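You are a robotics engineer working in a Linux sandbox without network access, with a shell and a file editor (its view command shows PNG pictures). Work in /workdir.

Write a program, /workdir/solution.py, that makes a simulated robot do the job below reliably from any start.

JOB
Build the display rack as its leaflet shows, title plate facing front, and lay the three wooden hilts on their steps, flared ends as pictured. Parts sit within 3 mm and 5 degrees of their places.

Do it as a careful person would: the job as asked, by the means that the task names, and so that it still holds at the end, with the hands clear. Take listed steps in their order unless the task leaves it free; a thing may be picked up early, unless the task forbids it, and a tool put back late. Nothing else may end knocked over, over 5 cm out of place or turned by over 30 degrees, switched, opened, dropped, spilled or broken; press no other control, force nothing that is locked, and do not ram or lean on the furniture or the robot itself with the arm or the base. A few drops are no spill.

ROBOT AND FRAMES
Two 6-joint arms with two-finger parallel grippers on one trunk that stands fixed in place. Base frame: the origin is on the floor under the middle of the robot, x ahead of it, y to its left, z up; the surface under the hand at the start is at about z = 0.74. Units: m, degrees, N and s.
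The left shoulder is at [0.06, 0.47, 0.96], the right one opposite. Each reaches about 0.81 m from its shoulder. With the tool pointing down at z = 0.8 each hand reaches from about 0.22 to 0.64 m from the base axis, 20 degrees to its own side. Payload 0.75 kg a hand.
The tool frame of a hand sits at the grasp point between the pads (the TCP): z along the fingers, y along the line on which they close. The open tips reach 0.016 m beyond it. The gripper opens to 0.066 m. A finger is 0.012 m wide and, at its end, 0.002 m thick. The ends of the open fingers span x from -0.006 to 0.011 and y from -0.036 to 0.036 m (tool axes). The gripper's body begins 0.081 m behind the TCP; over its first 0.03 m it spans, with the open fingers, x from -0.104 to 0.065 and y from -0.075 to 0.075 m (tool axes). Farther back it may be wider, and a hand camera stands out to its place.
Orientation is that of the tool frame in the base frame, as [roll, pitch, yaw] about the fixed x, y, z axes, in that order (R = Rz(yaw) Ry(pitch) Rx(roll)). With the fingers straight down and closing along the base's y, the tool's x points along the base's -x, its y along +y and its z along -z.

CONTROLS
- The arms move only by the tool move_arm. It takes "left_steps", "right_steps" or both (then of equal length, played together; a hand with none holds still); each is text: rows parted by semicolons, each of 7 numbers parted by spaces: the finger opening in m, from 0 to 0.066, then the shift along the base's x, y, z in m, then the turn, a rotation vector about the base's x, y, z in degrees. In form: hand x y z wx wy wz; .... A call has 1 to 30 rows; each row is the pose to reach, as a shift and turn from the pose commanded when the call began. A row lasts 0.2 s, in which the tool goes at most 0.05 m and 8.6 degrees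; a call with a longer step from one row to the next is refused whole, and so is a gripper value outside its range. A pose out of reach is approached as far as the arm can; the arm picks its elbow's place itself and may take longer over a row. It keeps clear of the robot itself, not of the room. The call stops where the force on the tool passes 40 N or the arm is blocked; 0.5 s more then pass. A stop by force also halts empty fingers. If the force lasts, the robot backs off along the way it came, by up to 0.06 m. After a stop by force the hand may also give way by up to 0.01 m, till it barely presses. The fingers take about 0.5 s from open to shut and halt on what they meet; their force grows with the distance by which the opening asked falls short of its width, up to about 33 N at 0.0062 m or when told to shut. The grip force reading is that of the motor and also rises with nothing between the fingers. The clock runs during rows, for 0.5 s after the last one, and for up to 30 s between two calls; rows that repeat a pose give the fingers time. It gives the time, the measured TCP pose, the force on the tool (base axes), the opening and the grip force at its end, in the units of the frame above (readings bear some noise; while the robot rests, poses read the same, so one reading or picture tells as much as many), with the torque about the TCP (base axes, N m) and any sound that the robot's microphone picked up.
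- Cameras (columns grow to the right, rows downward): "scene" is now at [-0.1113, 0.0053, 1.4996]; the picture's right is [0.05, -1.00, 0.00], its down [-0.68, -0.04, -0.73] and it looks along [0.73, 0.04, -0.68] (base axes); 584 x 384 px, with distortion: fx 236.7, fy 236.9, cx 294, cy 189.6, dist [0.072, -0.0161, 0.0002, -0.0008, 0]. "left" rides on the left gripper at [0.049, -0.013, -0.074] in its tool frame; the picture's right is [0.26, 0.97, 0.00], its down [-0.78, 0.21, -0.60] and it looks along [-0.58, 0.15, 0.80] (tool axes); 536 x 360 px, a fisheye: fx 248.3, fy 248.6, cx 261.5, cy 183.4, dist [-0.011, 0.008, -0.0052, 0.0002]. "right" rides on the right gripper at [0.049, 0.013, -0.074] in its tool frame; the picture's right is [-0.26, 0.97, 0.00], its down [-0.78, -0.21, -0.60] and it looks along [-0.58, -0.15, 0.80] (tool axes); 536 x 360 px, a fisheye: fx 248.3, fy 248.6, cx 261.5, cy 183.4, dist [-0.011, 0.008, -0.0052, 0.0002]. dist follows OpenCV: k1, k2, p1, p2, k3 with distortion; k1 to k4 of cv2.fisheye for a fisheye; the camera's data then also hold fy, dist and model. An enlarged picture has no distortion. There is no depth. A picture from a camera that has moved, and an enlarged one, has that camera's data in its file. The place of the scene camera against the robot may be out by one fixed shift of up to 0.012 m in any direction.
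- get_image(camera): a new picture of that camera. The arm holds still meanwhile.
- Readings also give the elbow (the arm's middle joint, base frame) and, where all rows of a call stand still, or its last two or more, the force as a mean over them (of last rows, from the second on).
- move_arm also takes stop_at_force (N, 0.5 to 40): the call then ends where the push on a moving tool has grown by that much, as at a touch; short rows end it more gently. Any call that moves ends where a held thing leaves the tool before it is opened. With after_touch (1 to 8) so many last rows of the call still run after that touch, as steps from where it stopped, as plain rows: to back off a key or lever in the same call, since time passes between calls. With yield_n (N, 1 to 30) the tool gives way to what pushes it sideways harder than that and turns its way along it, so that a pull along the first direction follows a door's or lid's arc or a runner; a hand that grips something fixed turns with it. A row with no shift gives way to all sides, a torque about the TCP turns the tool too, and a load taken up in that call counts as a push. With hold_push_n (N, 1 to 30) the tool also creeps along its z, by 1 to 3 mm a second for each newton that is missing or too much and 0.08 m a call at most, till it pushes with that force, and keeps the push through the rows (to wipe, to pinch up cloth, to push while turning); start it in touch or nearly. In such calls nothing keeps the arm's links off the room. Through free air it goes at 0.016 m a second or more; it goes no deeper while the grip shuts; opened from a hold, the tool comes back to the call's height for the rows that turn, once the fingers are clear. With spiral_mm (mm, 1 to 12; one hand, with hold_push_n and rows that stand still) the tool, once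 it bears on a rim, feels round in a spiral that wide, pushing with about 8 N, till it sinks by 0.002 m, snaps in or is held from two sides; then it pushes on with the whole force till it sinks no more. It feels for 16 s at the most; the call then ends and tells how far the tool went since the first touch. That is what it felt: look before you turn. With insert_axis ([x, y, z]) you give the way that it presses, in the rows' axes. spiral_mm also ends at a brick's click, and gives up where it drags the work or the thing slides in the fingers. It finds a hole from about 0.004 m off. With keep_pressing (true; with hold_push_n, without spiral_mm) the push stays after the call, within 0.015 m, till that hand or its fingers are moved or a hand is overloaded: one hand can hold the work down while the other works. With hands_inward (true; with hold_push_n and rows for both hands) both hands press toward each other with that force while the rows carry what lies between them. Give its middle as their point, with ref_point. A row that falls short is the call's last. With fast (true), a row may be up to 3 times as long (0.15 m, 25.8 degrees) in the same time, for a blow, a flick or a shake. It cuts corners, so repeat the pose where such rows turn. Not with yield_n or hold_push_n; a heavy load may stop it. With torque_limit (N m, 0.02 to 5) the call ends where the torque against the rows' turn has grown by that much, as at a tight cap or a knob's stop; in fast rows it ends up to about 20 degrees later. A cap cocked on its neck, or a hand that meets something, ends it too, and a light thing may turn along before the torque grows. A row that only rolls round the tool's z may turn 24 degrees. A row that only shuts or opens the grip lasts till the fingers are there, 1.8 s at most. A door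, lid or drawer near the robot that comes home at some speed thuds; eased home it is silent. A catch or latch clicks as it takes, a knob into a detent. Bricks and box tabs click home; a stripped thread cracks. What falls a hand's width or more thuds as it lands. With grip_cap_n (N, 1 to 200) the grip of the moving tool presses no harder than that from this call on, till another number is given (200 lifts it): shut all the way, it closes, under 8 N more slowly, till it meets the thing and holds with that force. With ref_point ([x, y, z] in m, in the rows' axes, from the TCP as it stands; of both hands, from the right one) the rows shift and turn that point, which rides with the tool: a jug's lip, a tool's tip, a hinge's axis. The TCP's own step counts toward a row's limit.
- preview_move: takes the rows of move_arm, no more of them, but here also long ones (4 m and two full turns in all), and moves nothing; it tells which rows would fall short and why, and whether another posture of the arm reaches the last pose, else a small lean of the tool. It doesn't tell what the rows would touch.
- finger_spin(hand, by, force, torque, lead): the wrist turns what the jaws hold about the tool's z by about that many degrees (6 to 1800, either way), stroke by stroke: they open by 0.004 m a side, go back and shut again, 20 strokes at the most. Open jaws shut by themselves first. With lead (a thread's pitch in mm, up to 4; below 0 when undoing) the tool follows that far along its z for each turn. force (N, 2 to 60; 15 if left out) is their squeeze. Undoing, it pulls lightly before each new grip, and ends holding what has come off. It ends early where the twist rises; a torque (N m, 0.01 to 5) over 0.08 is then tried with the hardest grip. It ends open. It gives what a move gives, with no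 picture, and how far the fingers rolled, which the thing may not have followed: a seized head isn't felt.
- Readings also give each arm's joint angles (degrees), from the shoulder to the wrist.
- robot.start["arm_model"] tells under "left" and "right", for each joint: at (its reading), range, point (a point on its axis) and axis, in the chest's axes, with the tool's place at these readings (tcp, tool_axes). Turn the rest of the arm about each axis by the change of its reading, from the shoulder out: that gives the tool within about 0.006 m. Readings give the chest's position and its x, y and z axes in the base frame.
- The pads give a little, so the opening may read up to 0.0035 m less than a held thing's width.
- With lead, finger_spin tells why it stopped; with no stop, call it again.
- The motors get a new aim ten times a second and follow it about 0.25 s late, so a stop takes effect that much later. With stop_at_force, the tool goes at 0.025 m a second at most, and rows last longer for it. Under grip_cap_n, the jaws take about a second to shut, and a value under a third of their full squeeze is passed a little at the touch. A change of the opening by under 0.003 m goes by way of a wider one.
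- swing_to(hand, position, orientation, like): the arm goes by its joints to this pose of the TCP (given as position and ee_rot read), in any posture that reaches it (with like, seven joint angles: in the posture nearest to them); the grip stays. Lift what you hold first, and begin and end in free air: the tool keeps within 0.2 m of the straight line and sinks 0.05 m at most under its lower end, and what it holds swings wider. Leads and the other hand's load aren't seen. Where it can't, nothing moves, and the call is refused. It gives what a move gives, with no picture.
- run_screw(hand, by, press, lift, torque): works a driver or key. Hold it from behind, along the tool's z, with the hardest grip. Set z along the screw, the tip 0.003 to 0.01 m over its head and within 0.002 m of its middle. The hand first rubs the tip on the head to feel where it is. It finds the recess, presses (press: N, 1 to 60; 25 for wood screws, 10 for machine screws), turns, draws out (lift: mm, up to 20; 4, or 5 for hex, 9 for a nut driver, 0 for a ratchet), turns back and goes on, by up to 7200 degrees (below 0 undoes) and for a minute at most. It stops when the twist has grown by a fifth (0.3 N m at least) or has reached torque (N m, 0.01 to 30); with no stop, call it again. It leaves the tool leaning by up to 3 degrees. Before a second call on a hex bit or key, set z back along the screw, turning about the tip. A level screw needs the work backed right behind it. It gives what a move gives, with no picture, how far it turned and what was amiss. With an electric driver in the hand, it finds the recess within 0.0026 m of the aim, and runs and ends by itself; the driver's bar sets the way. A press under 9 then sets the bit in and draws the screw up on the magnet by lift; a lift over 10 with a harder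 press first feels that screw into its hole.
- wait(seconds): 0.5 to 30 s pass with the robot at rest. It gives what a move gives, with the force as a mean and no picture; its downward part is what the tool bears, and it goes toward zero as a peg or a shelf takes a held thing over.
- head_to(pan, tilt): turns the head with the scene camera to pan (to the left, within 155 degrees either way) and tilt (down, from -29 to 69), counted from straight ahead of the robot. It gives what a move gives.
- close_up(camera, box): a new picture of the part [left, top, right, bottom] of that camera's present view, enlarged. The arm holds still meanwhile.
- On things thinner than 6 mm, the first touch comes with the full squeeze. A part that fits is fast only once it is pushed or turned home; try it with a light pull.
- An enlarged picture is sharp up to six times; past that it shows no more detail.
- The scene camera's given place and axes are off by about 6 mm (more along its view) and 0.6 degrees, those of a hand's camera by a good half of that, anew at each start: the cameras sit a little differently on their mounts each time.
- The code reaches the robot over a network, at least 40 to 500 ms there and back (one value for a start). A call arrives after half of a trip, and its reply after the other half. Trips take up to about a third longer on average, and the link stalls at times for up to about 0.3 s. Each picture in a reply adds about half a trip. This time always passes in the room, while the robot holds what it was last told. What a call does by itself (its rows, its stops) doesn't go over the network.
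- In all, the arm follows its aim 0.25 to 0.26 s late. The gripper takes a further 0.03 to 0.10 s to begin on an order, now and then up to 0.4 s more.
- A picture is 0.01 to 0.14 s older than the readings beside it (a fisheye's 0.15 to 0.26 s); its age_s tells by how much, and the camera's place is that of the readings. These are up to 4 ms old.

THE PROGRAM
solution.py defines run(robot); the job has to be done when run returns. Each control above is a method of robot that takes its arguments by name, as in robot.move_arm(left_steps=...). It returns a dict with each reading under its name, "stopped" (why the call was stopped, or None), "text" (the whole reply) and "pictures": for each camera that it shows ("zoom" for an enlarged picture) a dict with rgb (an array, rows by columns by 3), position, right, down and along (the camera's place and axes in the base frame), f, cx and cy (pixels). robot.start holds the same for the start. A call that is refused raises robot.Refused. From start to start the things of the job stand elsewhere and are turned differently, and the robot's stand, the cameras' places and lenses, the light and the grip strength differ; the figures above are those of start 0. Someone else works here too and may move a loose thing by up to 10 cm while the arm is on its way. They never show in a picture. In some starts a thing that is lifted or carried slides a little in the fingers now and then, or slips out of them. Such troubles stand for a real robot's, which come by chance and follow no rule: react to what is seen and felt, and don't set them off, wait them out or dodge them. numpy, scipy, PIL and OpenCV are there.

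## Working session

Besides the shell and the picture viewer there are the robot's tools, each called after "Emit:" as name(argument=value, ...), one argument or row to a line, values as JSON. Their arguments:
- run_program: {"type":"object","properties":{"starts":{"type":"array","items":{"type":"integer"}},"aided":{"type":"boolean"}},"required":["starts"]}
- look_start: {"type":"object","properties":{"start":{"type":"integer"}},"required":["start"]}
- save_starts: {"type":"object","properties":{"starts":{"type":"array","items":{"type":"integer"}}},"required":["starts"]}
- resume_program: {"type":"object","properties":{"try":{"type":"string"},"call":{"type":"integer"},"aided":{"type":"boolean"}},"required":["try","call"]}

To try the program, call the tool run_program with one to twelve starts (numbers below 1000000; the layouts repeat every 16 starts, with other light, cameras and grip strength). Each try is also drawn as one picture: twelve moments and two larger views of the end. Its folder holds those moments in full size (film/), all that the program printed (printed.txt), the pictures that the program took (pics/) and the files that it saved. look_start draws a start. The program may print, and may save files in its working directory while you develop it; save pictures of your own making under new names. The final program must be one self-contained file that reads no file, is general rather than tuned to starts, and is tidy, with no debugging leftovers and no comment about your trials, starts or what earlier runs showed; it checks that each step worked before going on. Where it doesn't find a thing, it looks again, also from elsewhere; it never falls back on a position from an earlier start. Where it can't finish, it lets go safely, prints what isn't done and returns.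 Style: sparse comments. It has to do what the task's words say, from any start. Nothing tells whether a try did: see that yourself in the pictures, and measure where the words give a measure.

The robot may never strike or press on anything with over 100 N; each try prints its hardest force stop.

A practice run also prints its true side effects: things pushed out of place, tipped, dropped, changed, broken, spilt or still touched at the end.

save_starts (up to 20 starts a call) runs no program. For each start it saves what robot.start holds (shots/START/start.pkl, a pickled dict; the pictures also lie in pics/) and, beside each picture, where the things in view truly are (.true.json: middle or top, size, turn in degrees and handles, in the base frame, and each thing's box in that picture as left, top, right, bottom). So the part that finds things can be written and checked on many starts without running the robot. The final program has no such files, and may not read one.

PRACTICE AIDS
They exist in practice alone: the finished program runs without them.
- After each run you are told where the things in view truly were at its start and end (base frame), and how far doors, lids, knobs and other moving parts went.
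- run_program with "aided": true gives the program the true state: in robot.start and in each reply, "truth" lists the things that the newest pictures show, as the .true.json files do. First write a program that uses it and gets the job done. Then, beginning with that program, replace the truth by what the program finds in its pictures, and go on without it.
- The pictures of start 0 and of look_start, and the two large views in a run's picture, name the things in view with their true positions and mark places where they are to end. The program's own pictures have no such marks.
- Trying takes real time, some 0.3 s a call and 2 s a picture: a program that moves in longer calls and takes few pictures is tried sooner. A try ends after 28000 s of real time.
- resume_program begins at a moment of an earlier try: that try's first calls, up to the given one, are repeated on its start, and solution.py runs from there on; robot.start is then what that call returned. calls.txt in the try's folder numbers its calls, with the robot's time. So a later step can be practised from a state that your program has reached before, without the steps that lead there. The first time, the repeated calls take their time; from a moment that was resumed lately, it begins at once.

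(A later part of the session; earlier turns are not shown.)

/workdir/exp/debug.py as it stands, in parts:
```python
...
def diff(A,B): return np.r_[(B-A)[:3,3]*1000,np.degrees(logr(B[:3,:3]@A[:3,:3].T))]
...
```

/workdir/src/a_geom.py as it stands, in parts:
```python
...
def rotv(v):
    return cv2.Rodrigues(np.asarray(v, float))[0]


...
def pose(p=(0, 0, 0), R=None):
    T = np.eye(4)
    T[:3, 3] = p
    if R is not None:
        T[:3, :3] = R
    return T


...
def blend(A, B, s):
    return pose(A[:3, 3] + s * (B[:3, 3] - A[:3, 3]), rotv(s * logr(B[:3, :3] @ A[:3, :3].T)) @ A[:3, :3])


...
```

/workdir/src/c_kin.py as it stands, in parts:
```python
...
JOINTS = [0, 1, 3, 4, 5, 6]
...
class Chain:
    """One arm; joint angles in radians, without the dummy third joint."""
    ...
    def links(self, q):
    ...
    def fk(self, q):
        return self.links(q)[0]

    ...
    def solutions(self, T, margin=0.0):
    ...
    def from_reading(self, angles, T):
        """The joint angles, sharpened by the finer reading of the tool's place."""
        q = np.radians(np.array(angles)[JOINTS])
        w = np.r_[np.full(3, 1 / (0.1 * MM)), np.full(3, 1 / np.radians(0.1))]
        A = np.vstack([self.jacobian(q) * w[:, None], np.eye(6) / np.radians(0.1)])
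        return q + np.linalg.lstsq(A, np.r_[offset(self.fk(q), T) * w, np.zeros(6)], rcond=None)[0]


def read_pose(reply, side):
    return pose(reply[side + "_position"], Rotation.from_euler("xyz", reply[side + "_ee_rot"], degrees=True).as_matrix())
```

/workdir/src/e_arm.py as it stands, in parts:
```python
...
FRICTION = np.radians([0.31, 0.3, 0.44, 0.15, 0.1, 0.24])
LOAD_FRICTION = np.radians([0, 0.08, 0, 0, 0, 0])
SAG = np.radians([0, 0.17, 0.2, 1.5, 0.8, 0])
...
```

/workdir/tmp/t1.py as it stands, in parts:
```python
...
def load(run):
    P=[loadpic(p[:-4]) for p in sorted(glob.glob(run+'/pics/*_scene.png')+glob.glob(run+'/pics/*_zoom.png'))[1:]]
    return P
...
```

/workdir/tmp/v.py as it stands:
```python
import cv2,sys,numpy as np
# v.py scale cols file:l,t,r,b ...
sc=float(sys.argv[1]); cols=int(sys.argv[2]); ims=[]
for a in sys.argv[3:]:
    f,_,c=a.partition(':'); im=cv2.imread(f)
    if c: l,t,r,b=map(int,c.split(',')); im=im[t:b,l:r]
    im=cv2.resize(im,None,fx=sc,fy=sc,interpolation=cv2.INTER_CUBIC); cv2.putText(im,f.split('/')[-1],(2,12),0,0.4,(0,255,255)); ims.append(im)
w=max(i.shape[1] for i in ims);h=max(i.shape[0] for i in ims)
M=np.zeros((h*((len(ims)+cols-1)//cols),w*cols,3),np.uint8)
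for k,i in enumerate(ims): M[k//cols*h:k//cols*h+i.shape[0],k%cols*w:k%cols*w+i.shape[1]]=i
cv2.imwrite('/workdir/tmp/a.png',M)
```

```bash
cd /workdir && rm -f tmp/a.png && ./py tmp/v.py 1.3 2 runs/019_start32/o_0117.jpg runs/019_start32/o_0126.jpg runs/019_start32/o_0130.jpg runs/019_start32/o_0146.jpg; ./py - <<'E'
import pickle,numpy as np
np.set_printoptions(precision=1,suppress=True,linewidth=200)
L=pickle.load(open('runs/019_start32/log.pkl','rb'))
for n,name,k,o in L:
    if 115<=n<=150 and name=='move_arm':
        r=np.array(k['right_steps'].split(';')[-1].split(),float)
        print(n,len(k['right_steps'].split(';')),(r[1:4]*1000),r[4:],np.array(o['right_position'])*1000,np.array(o['right_ee_rot']),o['right_contact_force'],o['right_grip_width'],o['right_finger_force'])
E
```

```text
115 2 [ 9.2 21.6 -1.4] [ 0.6 -0.1  0.1] [ 522.4 -184.4  827.7] [-177.9   15.   -86.7] [-7.6, -4.0, 0.9] 0.0227 33.0
116 3 [-2.4  7.4 14. ] [ 0.6 -1.1  0. ] [ 519.6 -178.   828.6] [-177.9   15.1  -86.6] [3.4, 0.8, -3.4] 0.0227 32.7
118 1 [-3.1  0.6  3.3] [ 0. -0. -0.] [ 519.6 -175.8  834.1] [-177.4   15.3  -86.5] [10.1, 4.5, -3.3] 0.0227 32.7
119 1 [-1.9  1.8 -1.6] [ 0.  0. -0.] [ 517.4 -174.6  832.9] [-177.4   15.3  -86.5] [10.8, 5.0, -2.9] 0.0227 32.8
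120 3 [-2.3  4.8 -8.7] [-0. -0.  0.] [ 516.7 -170.1  831. ] [-176.7   15.5  -86.3] [5.5, 1.6, 0.0] 0.0227 33.1
121 1 [-0.7  1.8 -3.2] [ 0. -0. -0.] [ 515.7 -167.8  830.3] [-176.4   15.6  -86.2] [5.4, 2.6, -0.1] 0.0227 33.0
122 1 [ 2.4  4.5 -3.7] [-0.  0. -0.] [ 516.2 -165.   828.9] [-176.4   15.6  -86.2] [-8.5, -5.4, 0.9] 0.0227 33.0
123 1 [-0.3  2.9 -0.3] [-0. -0.  0.] [ 516.1 -162.1  828.8] [-176.4   15.7  -86.3] [-8.7, -6.2, 0.5] 0.0227 32.9
125 8 [ 1.2 30.2  2.1] [ 0.6  0.6 -0.1] [ 519.  -141.7  826.8] [-177.4   15.4  -86.5] [-14.5, -13.8, 3.3] 0.023 33.6
127 8 [-0.4 20.3  0.7] [-0.6 -0.6 -0.7] [ 525.7 -138.9  822.4] [-177.8   13.3  -87.9] [-18.3, -21.0, 3.8] 0.0238 33.0
129 8 [ 4.   5.1 20.5] [ 0.7 -2.2 -3. ] [ 525.7 -136.4  824.9] [-177.1   12.4  -90.4] [-13.0, -16.4, -1.8] 0.0246 32.6
131 8 [ -4.6  -0.1 -18.5] [-2.7  2.5 -3. ] [ 525.1 -134.1  824.5] [-177.5   10.6  -93.8] [-17.6, -22.4, 4.7] 0.0252 33.3
133 8 [ 0.3  3.1 -0.6] [-0.8  0.4 -2.5] [ 524.9 -132.6  823.1] [-177.8    9.5  -95.8] [-19.4, -23.8, 4.8] 0.026 32.8
135 8 [ 0.4  0.9 -0.8] [-1.2 -0.1 -1.9] [ 524.8 -130.5  822.4] [-177.8    8.6  -97.6] [-19.1, -23.4, 3.4] 0.0266 32.8
137 8 [-0.   2.1 -0.5] [-0.9  0.2 -1.7] [ 524.8 -128.1  822.5] [-177.7    7.1  -99. ] [-18.0, -21.9, 5.0] 0.0273 32.7
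139 8 [-1.3  2.5 -1. ] [-1.1  0.8 -1.5] [ 524.7 -126.   821.6] [-178.1    5.9 -100.5] [-18.2, -22.2, 5.0] 0.0279 33.3
141 8 [ 0.5  1.6 -1. ] [-2.8  0.7 -1.9] [ 524.6 -123.5  822.2] [-178.3    3.1 -102.3] [-22.7, -25.5, 4.5] 0.0289 33.2
143 8 [ 0.4  2.  -1.1] [-2.5  0.8 -2. ] [ 525.4 -121.1  821.9] [-178.3    0.2 -104.1] [-21.3, -26.6, 7.5] 0.0293 33.4
145 8 [ 0.   2.  -1.2] [-2.8  1.  -2.3] [ 525.5 -118.1  822.4] [-178.5   -2.5 -106.4] [-14.3, -20.8, 7.0] 0.0304 32.7
147 8 [ 0.1  2.4 -1.1] [-2.2  0.8 -2.5] [ 526.9 -114.4  823.8] [-178.4   -4.9 -108.4] [-20.3, -26.0, 8.2] 0.0315 32.9
148 1 [ 13.3 -28.    7.9] [-2.1  0.7  0.8] [ 526.3 -114.9  824.8] [-178.6   -5.2 -107.6] [3.0, 2.2, 3.4] 0.0309 32.6
149 2 [0. 0. 0.] [0. 0. 0.] [ 527.7 -113.7  825.2] [-178.2   -4.8 -108.1] [-11.0, -6.9, -0.8] 0.0404 0.4
```

View /workdir/tmp/a.png

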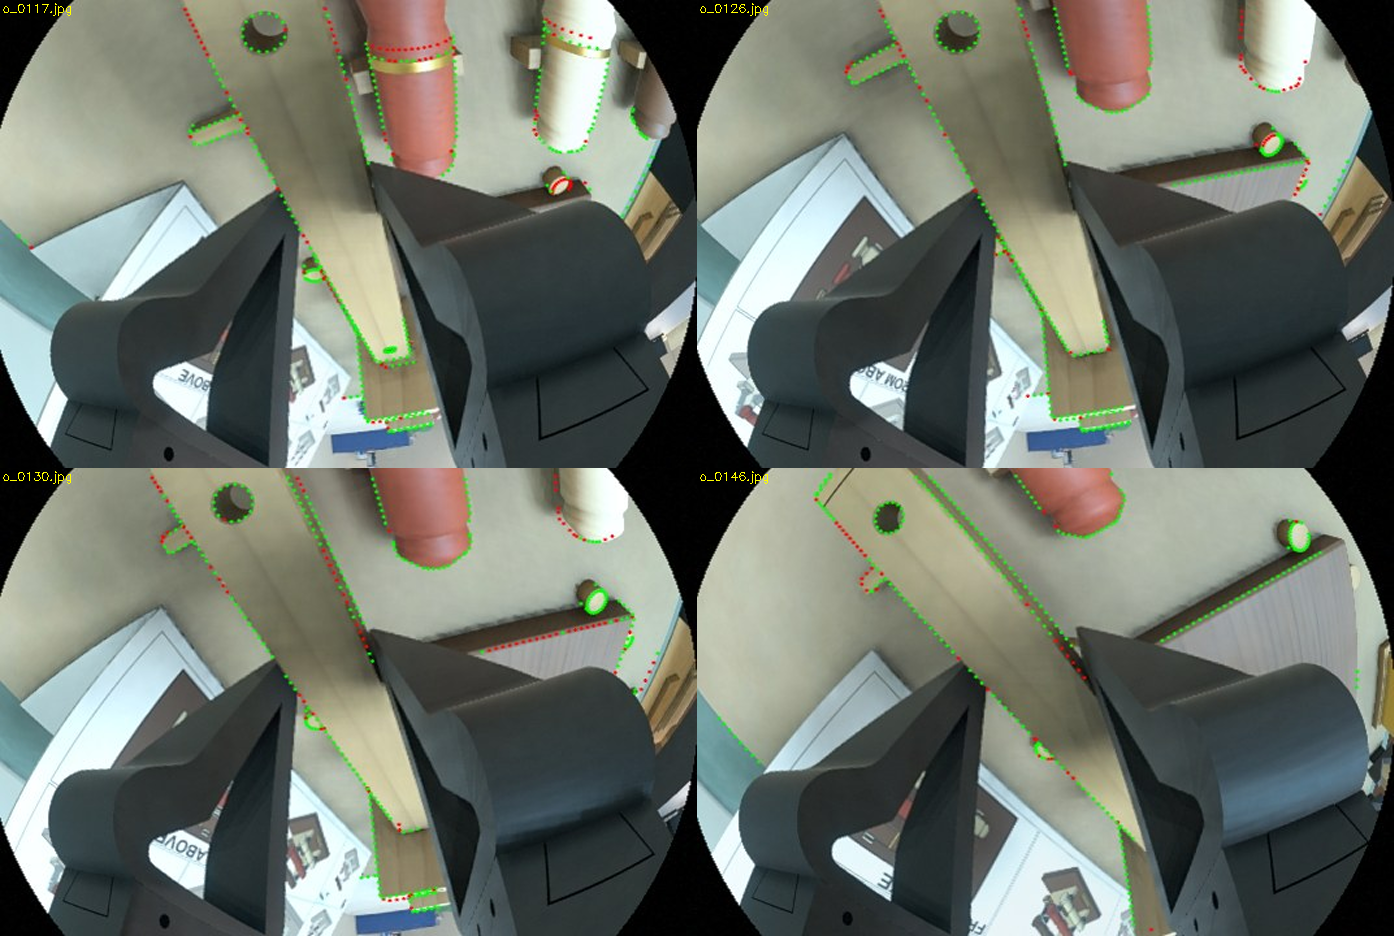

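```bash
cd /workdir && cat dev.py | head -30; ./py - <<'E'
from dev import *
np.set_printoptions(precision=2,suppress=True,linewidth=200)
L=pickle.load(open('runs/019_start32/log.pkl','rb'))
S=pickle.load(open('runs/019_start32/states.pkl','rb')); st=S['start']; ch=Chain(st['arm_model']['right'],st['chest position'])
aim=S[112]['arms'][-1][0]['aim']; print('bias',np.degrees(S[112]['arms'][-1][0]['bias']))
q0=None
for n,name,k,o in L:
    if 113<=n<=125 and name=='move_arm':
        A=ch.fk(aim); rows=[np.array(r.split(),float) for r in k['right_steps'].split(';')]; a0=aim
        for r in rows:
            T=pose(A[:3,3]+r[1:4],rotv(np.radians(r[4:]))@A[:3,:3]); aim=min(ch.solutions(T,-0.05),key=lambda q:np.abs(q-aim).sum())
            if len(rows)<4: print('     row',np.degrees(aim-a0))
        q=ch.from_reading(o['right_joint angles'],read_pose(o,'right'))
        print(n,'t %.1f'%o['time'],'daim',np.degrees(aim-a0),'dq',None if q0 is None else np.degrees(q-q0),'aim-q',np.degrees(aim-q)); q0=q
E
ls runs/019_start32/pics | head -12; sed -n 112,126p runs/019_start32/calls.txt
```

```text
import json,pickle,glob,os,sys
def _load(*names):
    for n in names:
        exec(compile(open('/workdir/src/'+n+'.py').read(),n+'.py','exec'),globals())
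_load(*sorted(os.path.basename(f)[:-3] for f in glob.glob('/workdir/src/*.py')))
np.set_printoptions(precision=2,suppress=True,linewidth=200)
def loadpic(n):
    c=json.load(open(n+'.json')); c['rgb']=cv2.imread(n+'.png')[...,::-1].copy(); return c
def draw(view,marks,scale=2,crop=None,gain=1.0,dots=True):
    im=view.rgb
    if gain!=1: im=(255*(im/255.)**(1/gain)).astype(np.uint8)
    im=cv2.resize(im[...,::-1],None,fx=scale,fy=scale,interpolation=cv2.INTER_CUBIC)
    for m in marks:
        if m.view is not view: continue
        uv=view.project(apply(m.thing.world,m.P))
        sup=getattr(m,'support',np.zeros(len(m)))
        for p,s in zip(uv,sup):
            q=(p+0.5)*scale-0.5
            cv2.circle(im,(int(q[0]*16),int(q[1]*16)),14,(0,255,0) if s>0.4 else (0,0,255),-1,cv2.LINE_AA,4)
    if crop is not None:
        l,t,r,b=[int(c*scale) for c in crop]; im=im[t:b,l:r]
    return im
def sheet(ims,cols,out='/workdir/tmp/a.png'):
    w=max(i.shape[1] for i in ims);h=max(i.shape[0] for i in ims)
    M=np.zeros((h*((len(ims)+cols-1)//cols),w*cols,3),np.uint8)
    for k,i in enumerate(ims): M[k//cols*h:k//cols*h+i.shape[0],k%cols*w:k%cols*w+i.shape[1]]=i
    cv2.imwrite(out,M)
bias [ 0.05  0.07  0.23  0.07 -0.23 -0.05]
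113 t 239.5 daim [ 14.9    3.17   1.05   2.83   2.25 -17.77] dq None aim-q [ 0.33 -0.03 -1.84  0.07  0.4   0.41]
     row [ 0.78  1.75 -2.98 -0.04  0.86  0.97]
     row [ 1.53  3.34 -5.8  -0.02  1.75  1.9 ]
115 t 242.4 daim [ 1.53  3.34 -5.8  -0.02  1.75  1.9 ] dq [ 1.74  3.82 -6.59 -0.2   2.3   2.26] aim-q [ 0.11 -0.5  -1.05  0.26 -0.15  0.04]
     row [ 0.53 -1.57  0.22 -0.14  0.09  0.61]
     row [ 0.83 -1.66  0.37 -0.09 -0.17  0.85]
     row [ 0.83 -1.66  0.37 -0.09 -0.17  0.85]
116 t 243.6 daim [ 0.83 -1.66  0.37 -0.09 -0.17  0.85] dq [ 0.76  0.01 -0.19 -0.07 -0.    0.71] aim-q [ 0.19 -2.18 -0.48  0.23 -0.31  0.19]
     row [ 0.22 -0.75  0.71 -0.05 -0.01  0.25]
118 t 245.7 daim [ 0.22 -0.75  0.71 -0.05 -0.01  0.25] dq [ 0.21 -0.59  0.02 -0.01  0.    0.22] aim-q [ 0.2  -2.34  0.21  0.19 -0.33  0.21]
     row [ 0.28 -0.04  0.41  0.01 -0.42  0.18]
119 t 246.5 daim [ 0.28 -0.04  0.41  0.01 -0.42  0.18] dq [ 0.23 -0.16  0.54  0.03 -0.42  0.11] aim-q [ 0.25 -2.22  0.07  0.17 -0.33  0.28]
     row [ 0.19  0.14  0.23  0.03 -0.4   0.09]
     row [ 0.4   0.44  0.29  0.05 -0.8   0.19]
     row [ 0.6   0.78  0.37  0.08 -1.25  0.27]
120 t 247.7 daim [ 0.6   0.78  0.37  0.08 -1.25  0.27] dq [ 0.52  0.02  0.42 -0.02 -1.27  0.27] aim-q [ 0.32 -1.46  0.02  0.27 -0.31  0.29]
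     row [ 0.22  0.32  0.09  0.03 -0.44  0.1 ]
121 t 248.5 daim [ 0.22  0.32  0.09  0.03 -0.44  0.1 ] dq [ 0.29 -0.03  0.23  0.01 -0.5   0.12] aim-q [ 0.25 -1.12 -0.13  0.3  -0.26  0.27]
     row [ 0.31  1.14 -1.35 -0.1   0.13  0.4 ]
122 t 249.3 daim [ 0.31  1.14 -1.35 -0.1   0.13  0.4 ] dq [ 0.24  0.42 -0.5  -0.03 -0.05  0.28] aim-q [ 0.32 -0.4  -0.99  0.23 -0.08  0.38]
     row [ 0.3   0.25 -0.4  -0.09  0.08  0.37]
123 t 250.1 daim [ 0.3   0.25 -0.4  -0.09  0.08  0.37] dq [ 0.27  0.24 -0.41 -0.    0.05  0.4 ] aim-q [ 0.34 -0.39 -0.98  0.14 -0.05  0.35]
125 t 253.7 daim [ 2.48  3.4  -6.75 -0.22  2.92  3.55] dq [ 1.7   3.34 -6.03 -0.66  3.18  2.72] aim-q [ 1.12 -0.33 -1.71  0.59 -0.31  1.17]
115_left.json
115_left.png
120_right.json
120_right.png
123_right.json
123_right.png
125_right.json
125_right.png
127_right.json
127_right.png
135_right.json
135_right.png
112 235.4 s get_image
113 239.5 s move_arm
114 239.6 s get_image
115 242.4 s move_arm
116 243.6 s move_arm
117 243.7 s get_image
118 245.7 s move_arm
119 246.5 s move_arm
120 247.7 s move_arm
121 248.5 s move_arm
122 249.3 s move_arm
123 250.1 s move_arm
124 250.2 s get_image
125 253.7 s move_arm
126 253.8 s get_image
```

```bash
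cd /workdir && cat > tmp/jr2.py <<'E'
from dev import *
def series(run,side):
    L=pickle.load(open('runs/%s/log.pkl'%run,'rb')); st=pickle.load(open('runs/%s/states.pkl'%run,'rb'))['start']
    ch=Chain(st['arm_model'][side],st['chest position']); out=[]; aim=None; q=None
    for n,name,k,o in L:
        if name=='swing_to' and k['hand']==side:
            T=pose(k['position'],Rotation.from_euler('xyz',k['orientation'],degrees=True).as_matrix()); like=np.radians(np.array(k['like'])[JOINTS])
            aim=min(ch.solutions(T,-0.05),key=lambda q:np.abs(q-like).sum()); q=ch.from_reading(o[side+'_joint angles'],read_pose(o,side))
        elif name=='move_arm' and side+'_steps' in k:
            A=ch.fk(aim); rows=[np.array(r.split(),float) for r in k[side+'_steps'].split(';')]; aims=[aim]
            for r in rows:
                T=pose(A[:3,3]+r[1:4],rotv(np.radians(r[4:]))@A[:3,:3]); aim=min(ch.solutions(T,-0.05),key=lambda q:np.abs(q-aim).sum(),default=aim); aims.append(aim)
            q1=ch.from_reading(o[side+'_joint angles'],read_pose(o,side)); out.append(dict(n=n,aims=np.array(aims),q0=q,q=q1,t=o['time'],w=o[side+'_grip_width'],F=o[side+'_contact_force'])); q=q1
    return ch,out
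class A: pass
def load(ch,q):
    T, axes, points = ch.links(q)
    weights = [(2, 7.8, blend(pose(points[1]), pose(points[2]), 0.75)[:3, 3]),(3, 7.2, 0.38 * points[2] + 0.62 * points[3]), (6, 7.4, points[3] + 0.095 * T[:3, 2])]
    return sum(w * (np.arange(6) < n) * np.cross(axes, p - points)[:, 2] for n, w, p in weights)
if __name__=='__main__':
  for run in ('017_start32','017_start33','017_start36','017_start38'):
    for side in ('left','right'):
        ch,S=series(run,side); S=[s for s in S if s['t']<360]
        print(run,side,len(S))
        if len(S)<25: continue
        for j in range(6):
            X=[];Y=[]
            for s in S:
                d=np.degrees(np.diff(np.vstack([s['aims'][:1]]*4+[s['aims']])[:,j])); dq=np.degrees(s['q'][j]-s['q0'][j]); ld=load(ch,s['q'])[j]
                w=np.sign(d[-3:].sum())
                if w*dq>0.2 and (w*d[-4:]>=-0.02).all() and w!=0:
                    band=np.degrees(FRICTION[j]+LOAD_FRICTION[j]*abs(ld))
                    X.append([1,w*band,d[-1],d[-2]]); Y.append(np.degrees(s['aims'][-1,j]-s['q'][j]-SAG[j]*ld))
            X=np.array(X);Y=np.array(Y); W=np.ones(len(Y))
            for _ in range(5): c=np.linalg.lstsq(X*W[:,None],Y*W,rcond=None)[0]; r=Y-X@c; W=1/np.sqrt(1+(r/0.15)**2)
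            print('   j',j,len(Y),'bias,band,lag1,lag2',c,'mad %.2f p90 %.2f'%(1.48*np.median(abs(r)),np.percentile(abs(r),90)))
E
./py tmp/jr2.py
```

```text
017_start32 left 59
   j 0 26 bias,band,lag1,lag2 [0.03 0.91 0.01 0.01] mad 0.12 p90 0.17
   j 1 40 bias,band,lag1,lag2 [-0.03  0.94 -0.   -0.04] mad 0.13 p90 0.18
   j 2 37 bias,band,lag1,lag2 [ 0.12  0.86 -0.    0.06] mad 0.19 p90 0.36
   j 3 39 bias,band,lag1,lag2 [ 0.24 -0.2   0.09 -0.05] mad 0.24 p90 0.44
   j 4 44 bias,band,lag1,lag2 [-0.03 -0.38 -0.02  0.22] mad 0.20 p90 0.36
   j 5 47 bias,band,lag1,lag2 [-0.    0.73  0.04  0.02] mad 0.20 p90 0.39
017_start32 right 102
   j 0 79 bias,band,lag1,lag2 [ 0.05  0.81  0.07 -0.05] mad 0.08 p90 0.16
   j 1 57 bias,band,lag1,lag2 [ 0.17  0.77 -0.04  0.07] mad 0.10 p90 0.15
   j 2 72 bias,band,lag1,lag2 [ 0.04  1.15 -0.1   0.04] mad 0.14 p90 0.26
   j 3 56 bias,band,lag1,lag2 [-0.13  0.89  0.21 -0.05] mad 0.25 p90 0.39
   j 4 72 bias,band,lag1,lag2 [-0.06  0.32  0.18  0.02] mad 0.15 p90 0.24
   j 5 81 bias,band,lag1,lag2 [ 0.    0.69 -0.21  0.27] mad 0.28 p90 0.45
017_start33 left 64
   j 0 19 bias,band,lag1,lag2 [ 0.01  1.06  0.02 -0.04] mad 0.09 p90 0.25
   j 1 48 bias,band,lag1,lag2 [ 0.01  0.95  0.1  -0.08] mad 0.14 p90 0.32
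   j 2 45 bias,band,lag1,lag2 [ 0.15  1.01  0.2  -0.12] mad 0.20 p90 0.35
   j 3 38 bias,band,lag1,lag2 [ 0.16  0.99 -0.11  0.09] mad 0.15 p90 0.31
   j 4 46 bias,band,lag1,lag2 [ 0.01 -0.02 -0.26  0.31] mad 0.19 p90 0.42
   j 5 37 bias,band,lag1,lag2 [-0.02  0.98  0.02  0.03] mad 0.19 p90 0.32
017_start33 right 8
017_start36 left 59
   j 0 28 bias,band,lag1,lag2 [-0.07  0.94  0.05 -0.09] mad 0.11 p90 0.14
   j 1 39 bias,band,lag1,lag2 [ 0.    0.88  0.02 -0.01] mad 0.11 p90 0.19
   j 2 37 bias,band,lag1,lag2 [ 0.13  0.91  0.2  -0.04] mad 0.22 p90 0.30
   j 3 39 bias,band,lag1,lag2 [ 0.18 -0.02 -0.04  0.18] mad 0.28 p90 0.46
   j 4 39 bias,band,lag1,lag2 [-0.03  1.33  0.17 -0.09] mad 0.16 p90 0.32
   j 5 43 bias,band,lag1,lag2 [-0.06  1.18  0.01  0.  ] mad 0.21 p90 0.43
017_start36 right 57
   j 0 27 bias,band,lag1,lag2 [ 0.    1.   -0.01  0.05] mad 0.10 p90 0.18
   j 1 46 bias,band,lag1,lag2 [-0.02  0.88  0.07 -0.02] mad 0.08 p90 0.27
   j 2 33 bias,band,lag1,lag2 [ 0.09  0.84 -0.09  0.1 ] mad 0.15 p90 0.43
   j 3 42 bias,band,lag1,lag2 [-0.01  0.2  -0.09  0.16] mad 0.27 p90 0.61
   j 4 36 bias,band,lag1,lag2 [-0.05  0.21  0.02  0.09] mad 0.17 p90 0.33
   j 5 40 bias,band,lag1,lag2 [ 0.04  0.89 -0.11  0.14] mad 0.17 p90 0.49
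017_start38 left 102
   j 0 40 bias,band,lag1,lag2 [-0.01  0.74  0.03 -0.  ] mad 0.06 p90 0.14
   j 1 70 bias,band,lag1,lag2 [0.01 0.83 0.04 0.02] mad 0.14 p90 0.22
   j 2 60 bias,band,lag1,lag2 [ 0.06  1.05 -0.    0.12] mad 0.16 p90 0.31
   j 3 71 bias,band,lag1,lag2 [0.27 0.83 0.1  0.01] mad 0.21 p90 0.44
   j 4 76 bias,band,lag1,lag2 [-0.09  0.18  0.12  0.04] mad 0.18 p90 0.33
   j 5 76 bias,band,lag1,lag2 [-0.02  0.96  0.05  0.03] mad 0.25 p90 0.45
017_start38 right 33
   j 0 25 bias,band,lag1,lag2 [ 0.02  0.91 -0.03  0.03] mad 0.08 p90 0.13
   j 1 22 bias,band,lag1,lag2 [0.12 0.82 0.   0.06] mad 0.13 p90 0.22
   j 2 22 bias,band,lag1,lag2 [-0.01  0.66  0.02  0.1 ] mad 0.14 p90 0.41
   j 3 26 bias,band,lag1,lag2 [-0.11  0.   -0.05  0.19] mad 0.22 p90 0.27
   j 4 23 bias,band,lag1,lag2 [ 0.    0.68 -0.17  0.16] mad 0.21 p90 0.25
   j 5 27 bias,band,lag1,lag2 [0.07 0.77 0.06 0.02] mad 0.24 p90 0.32
```

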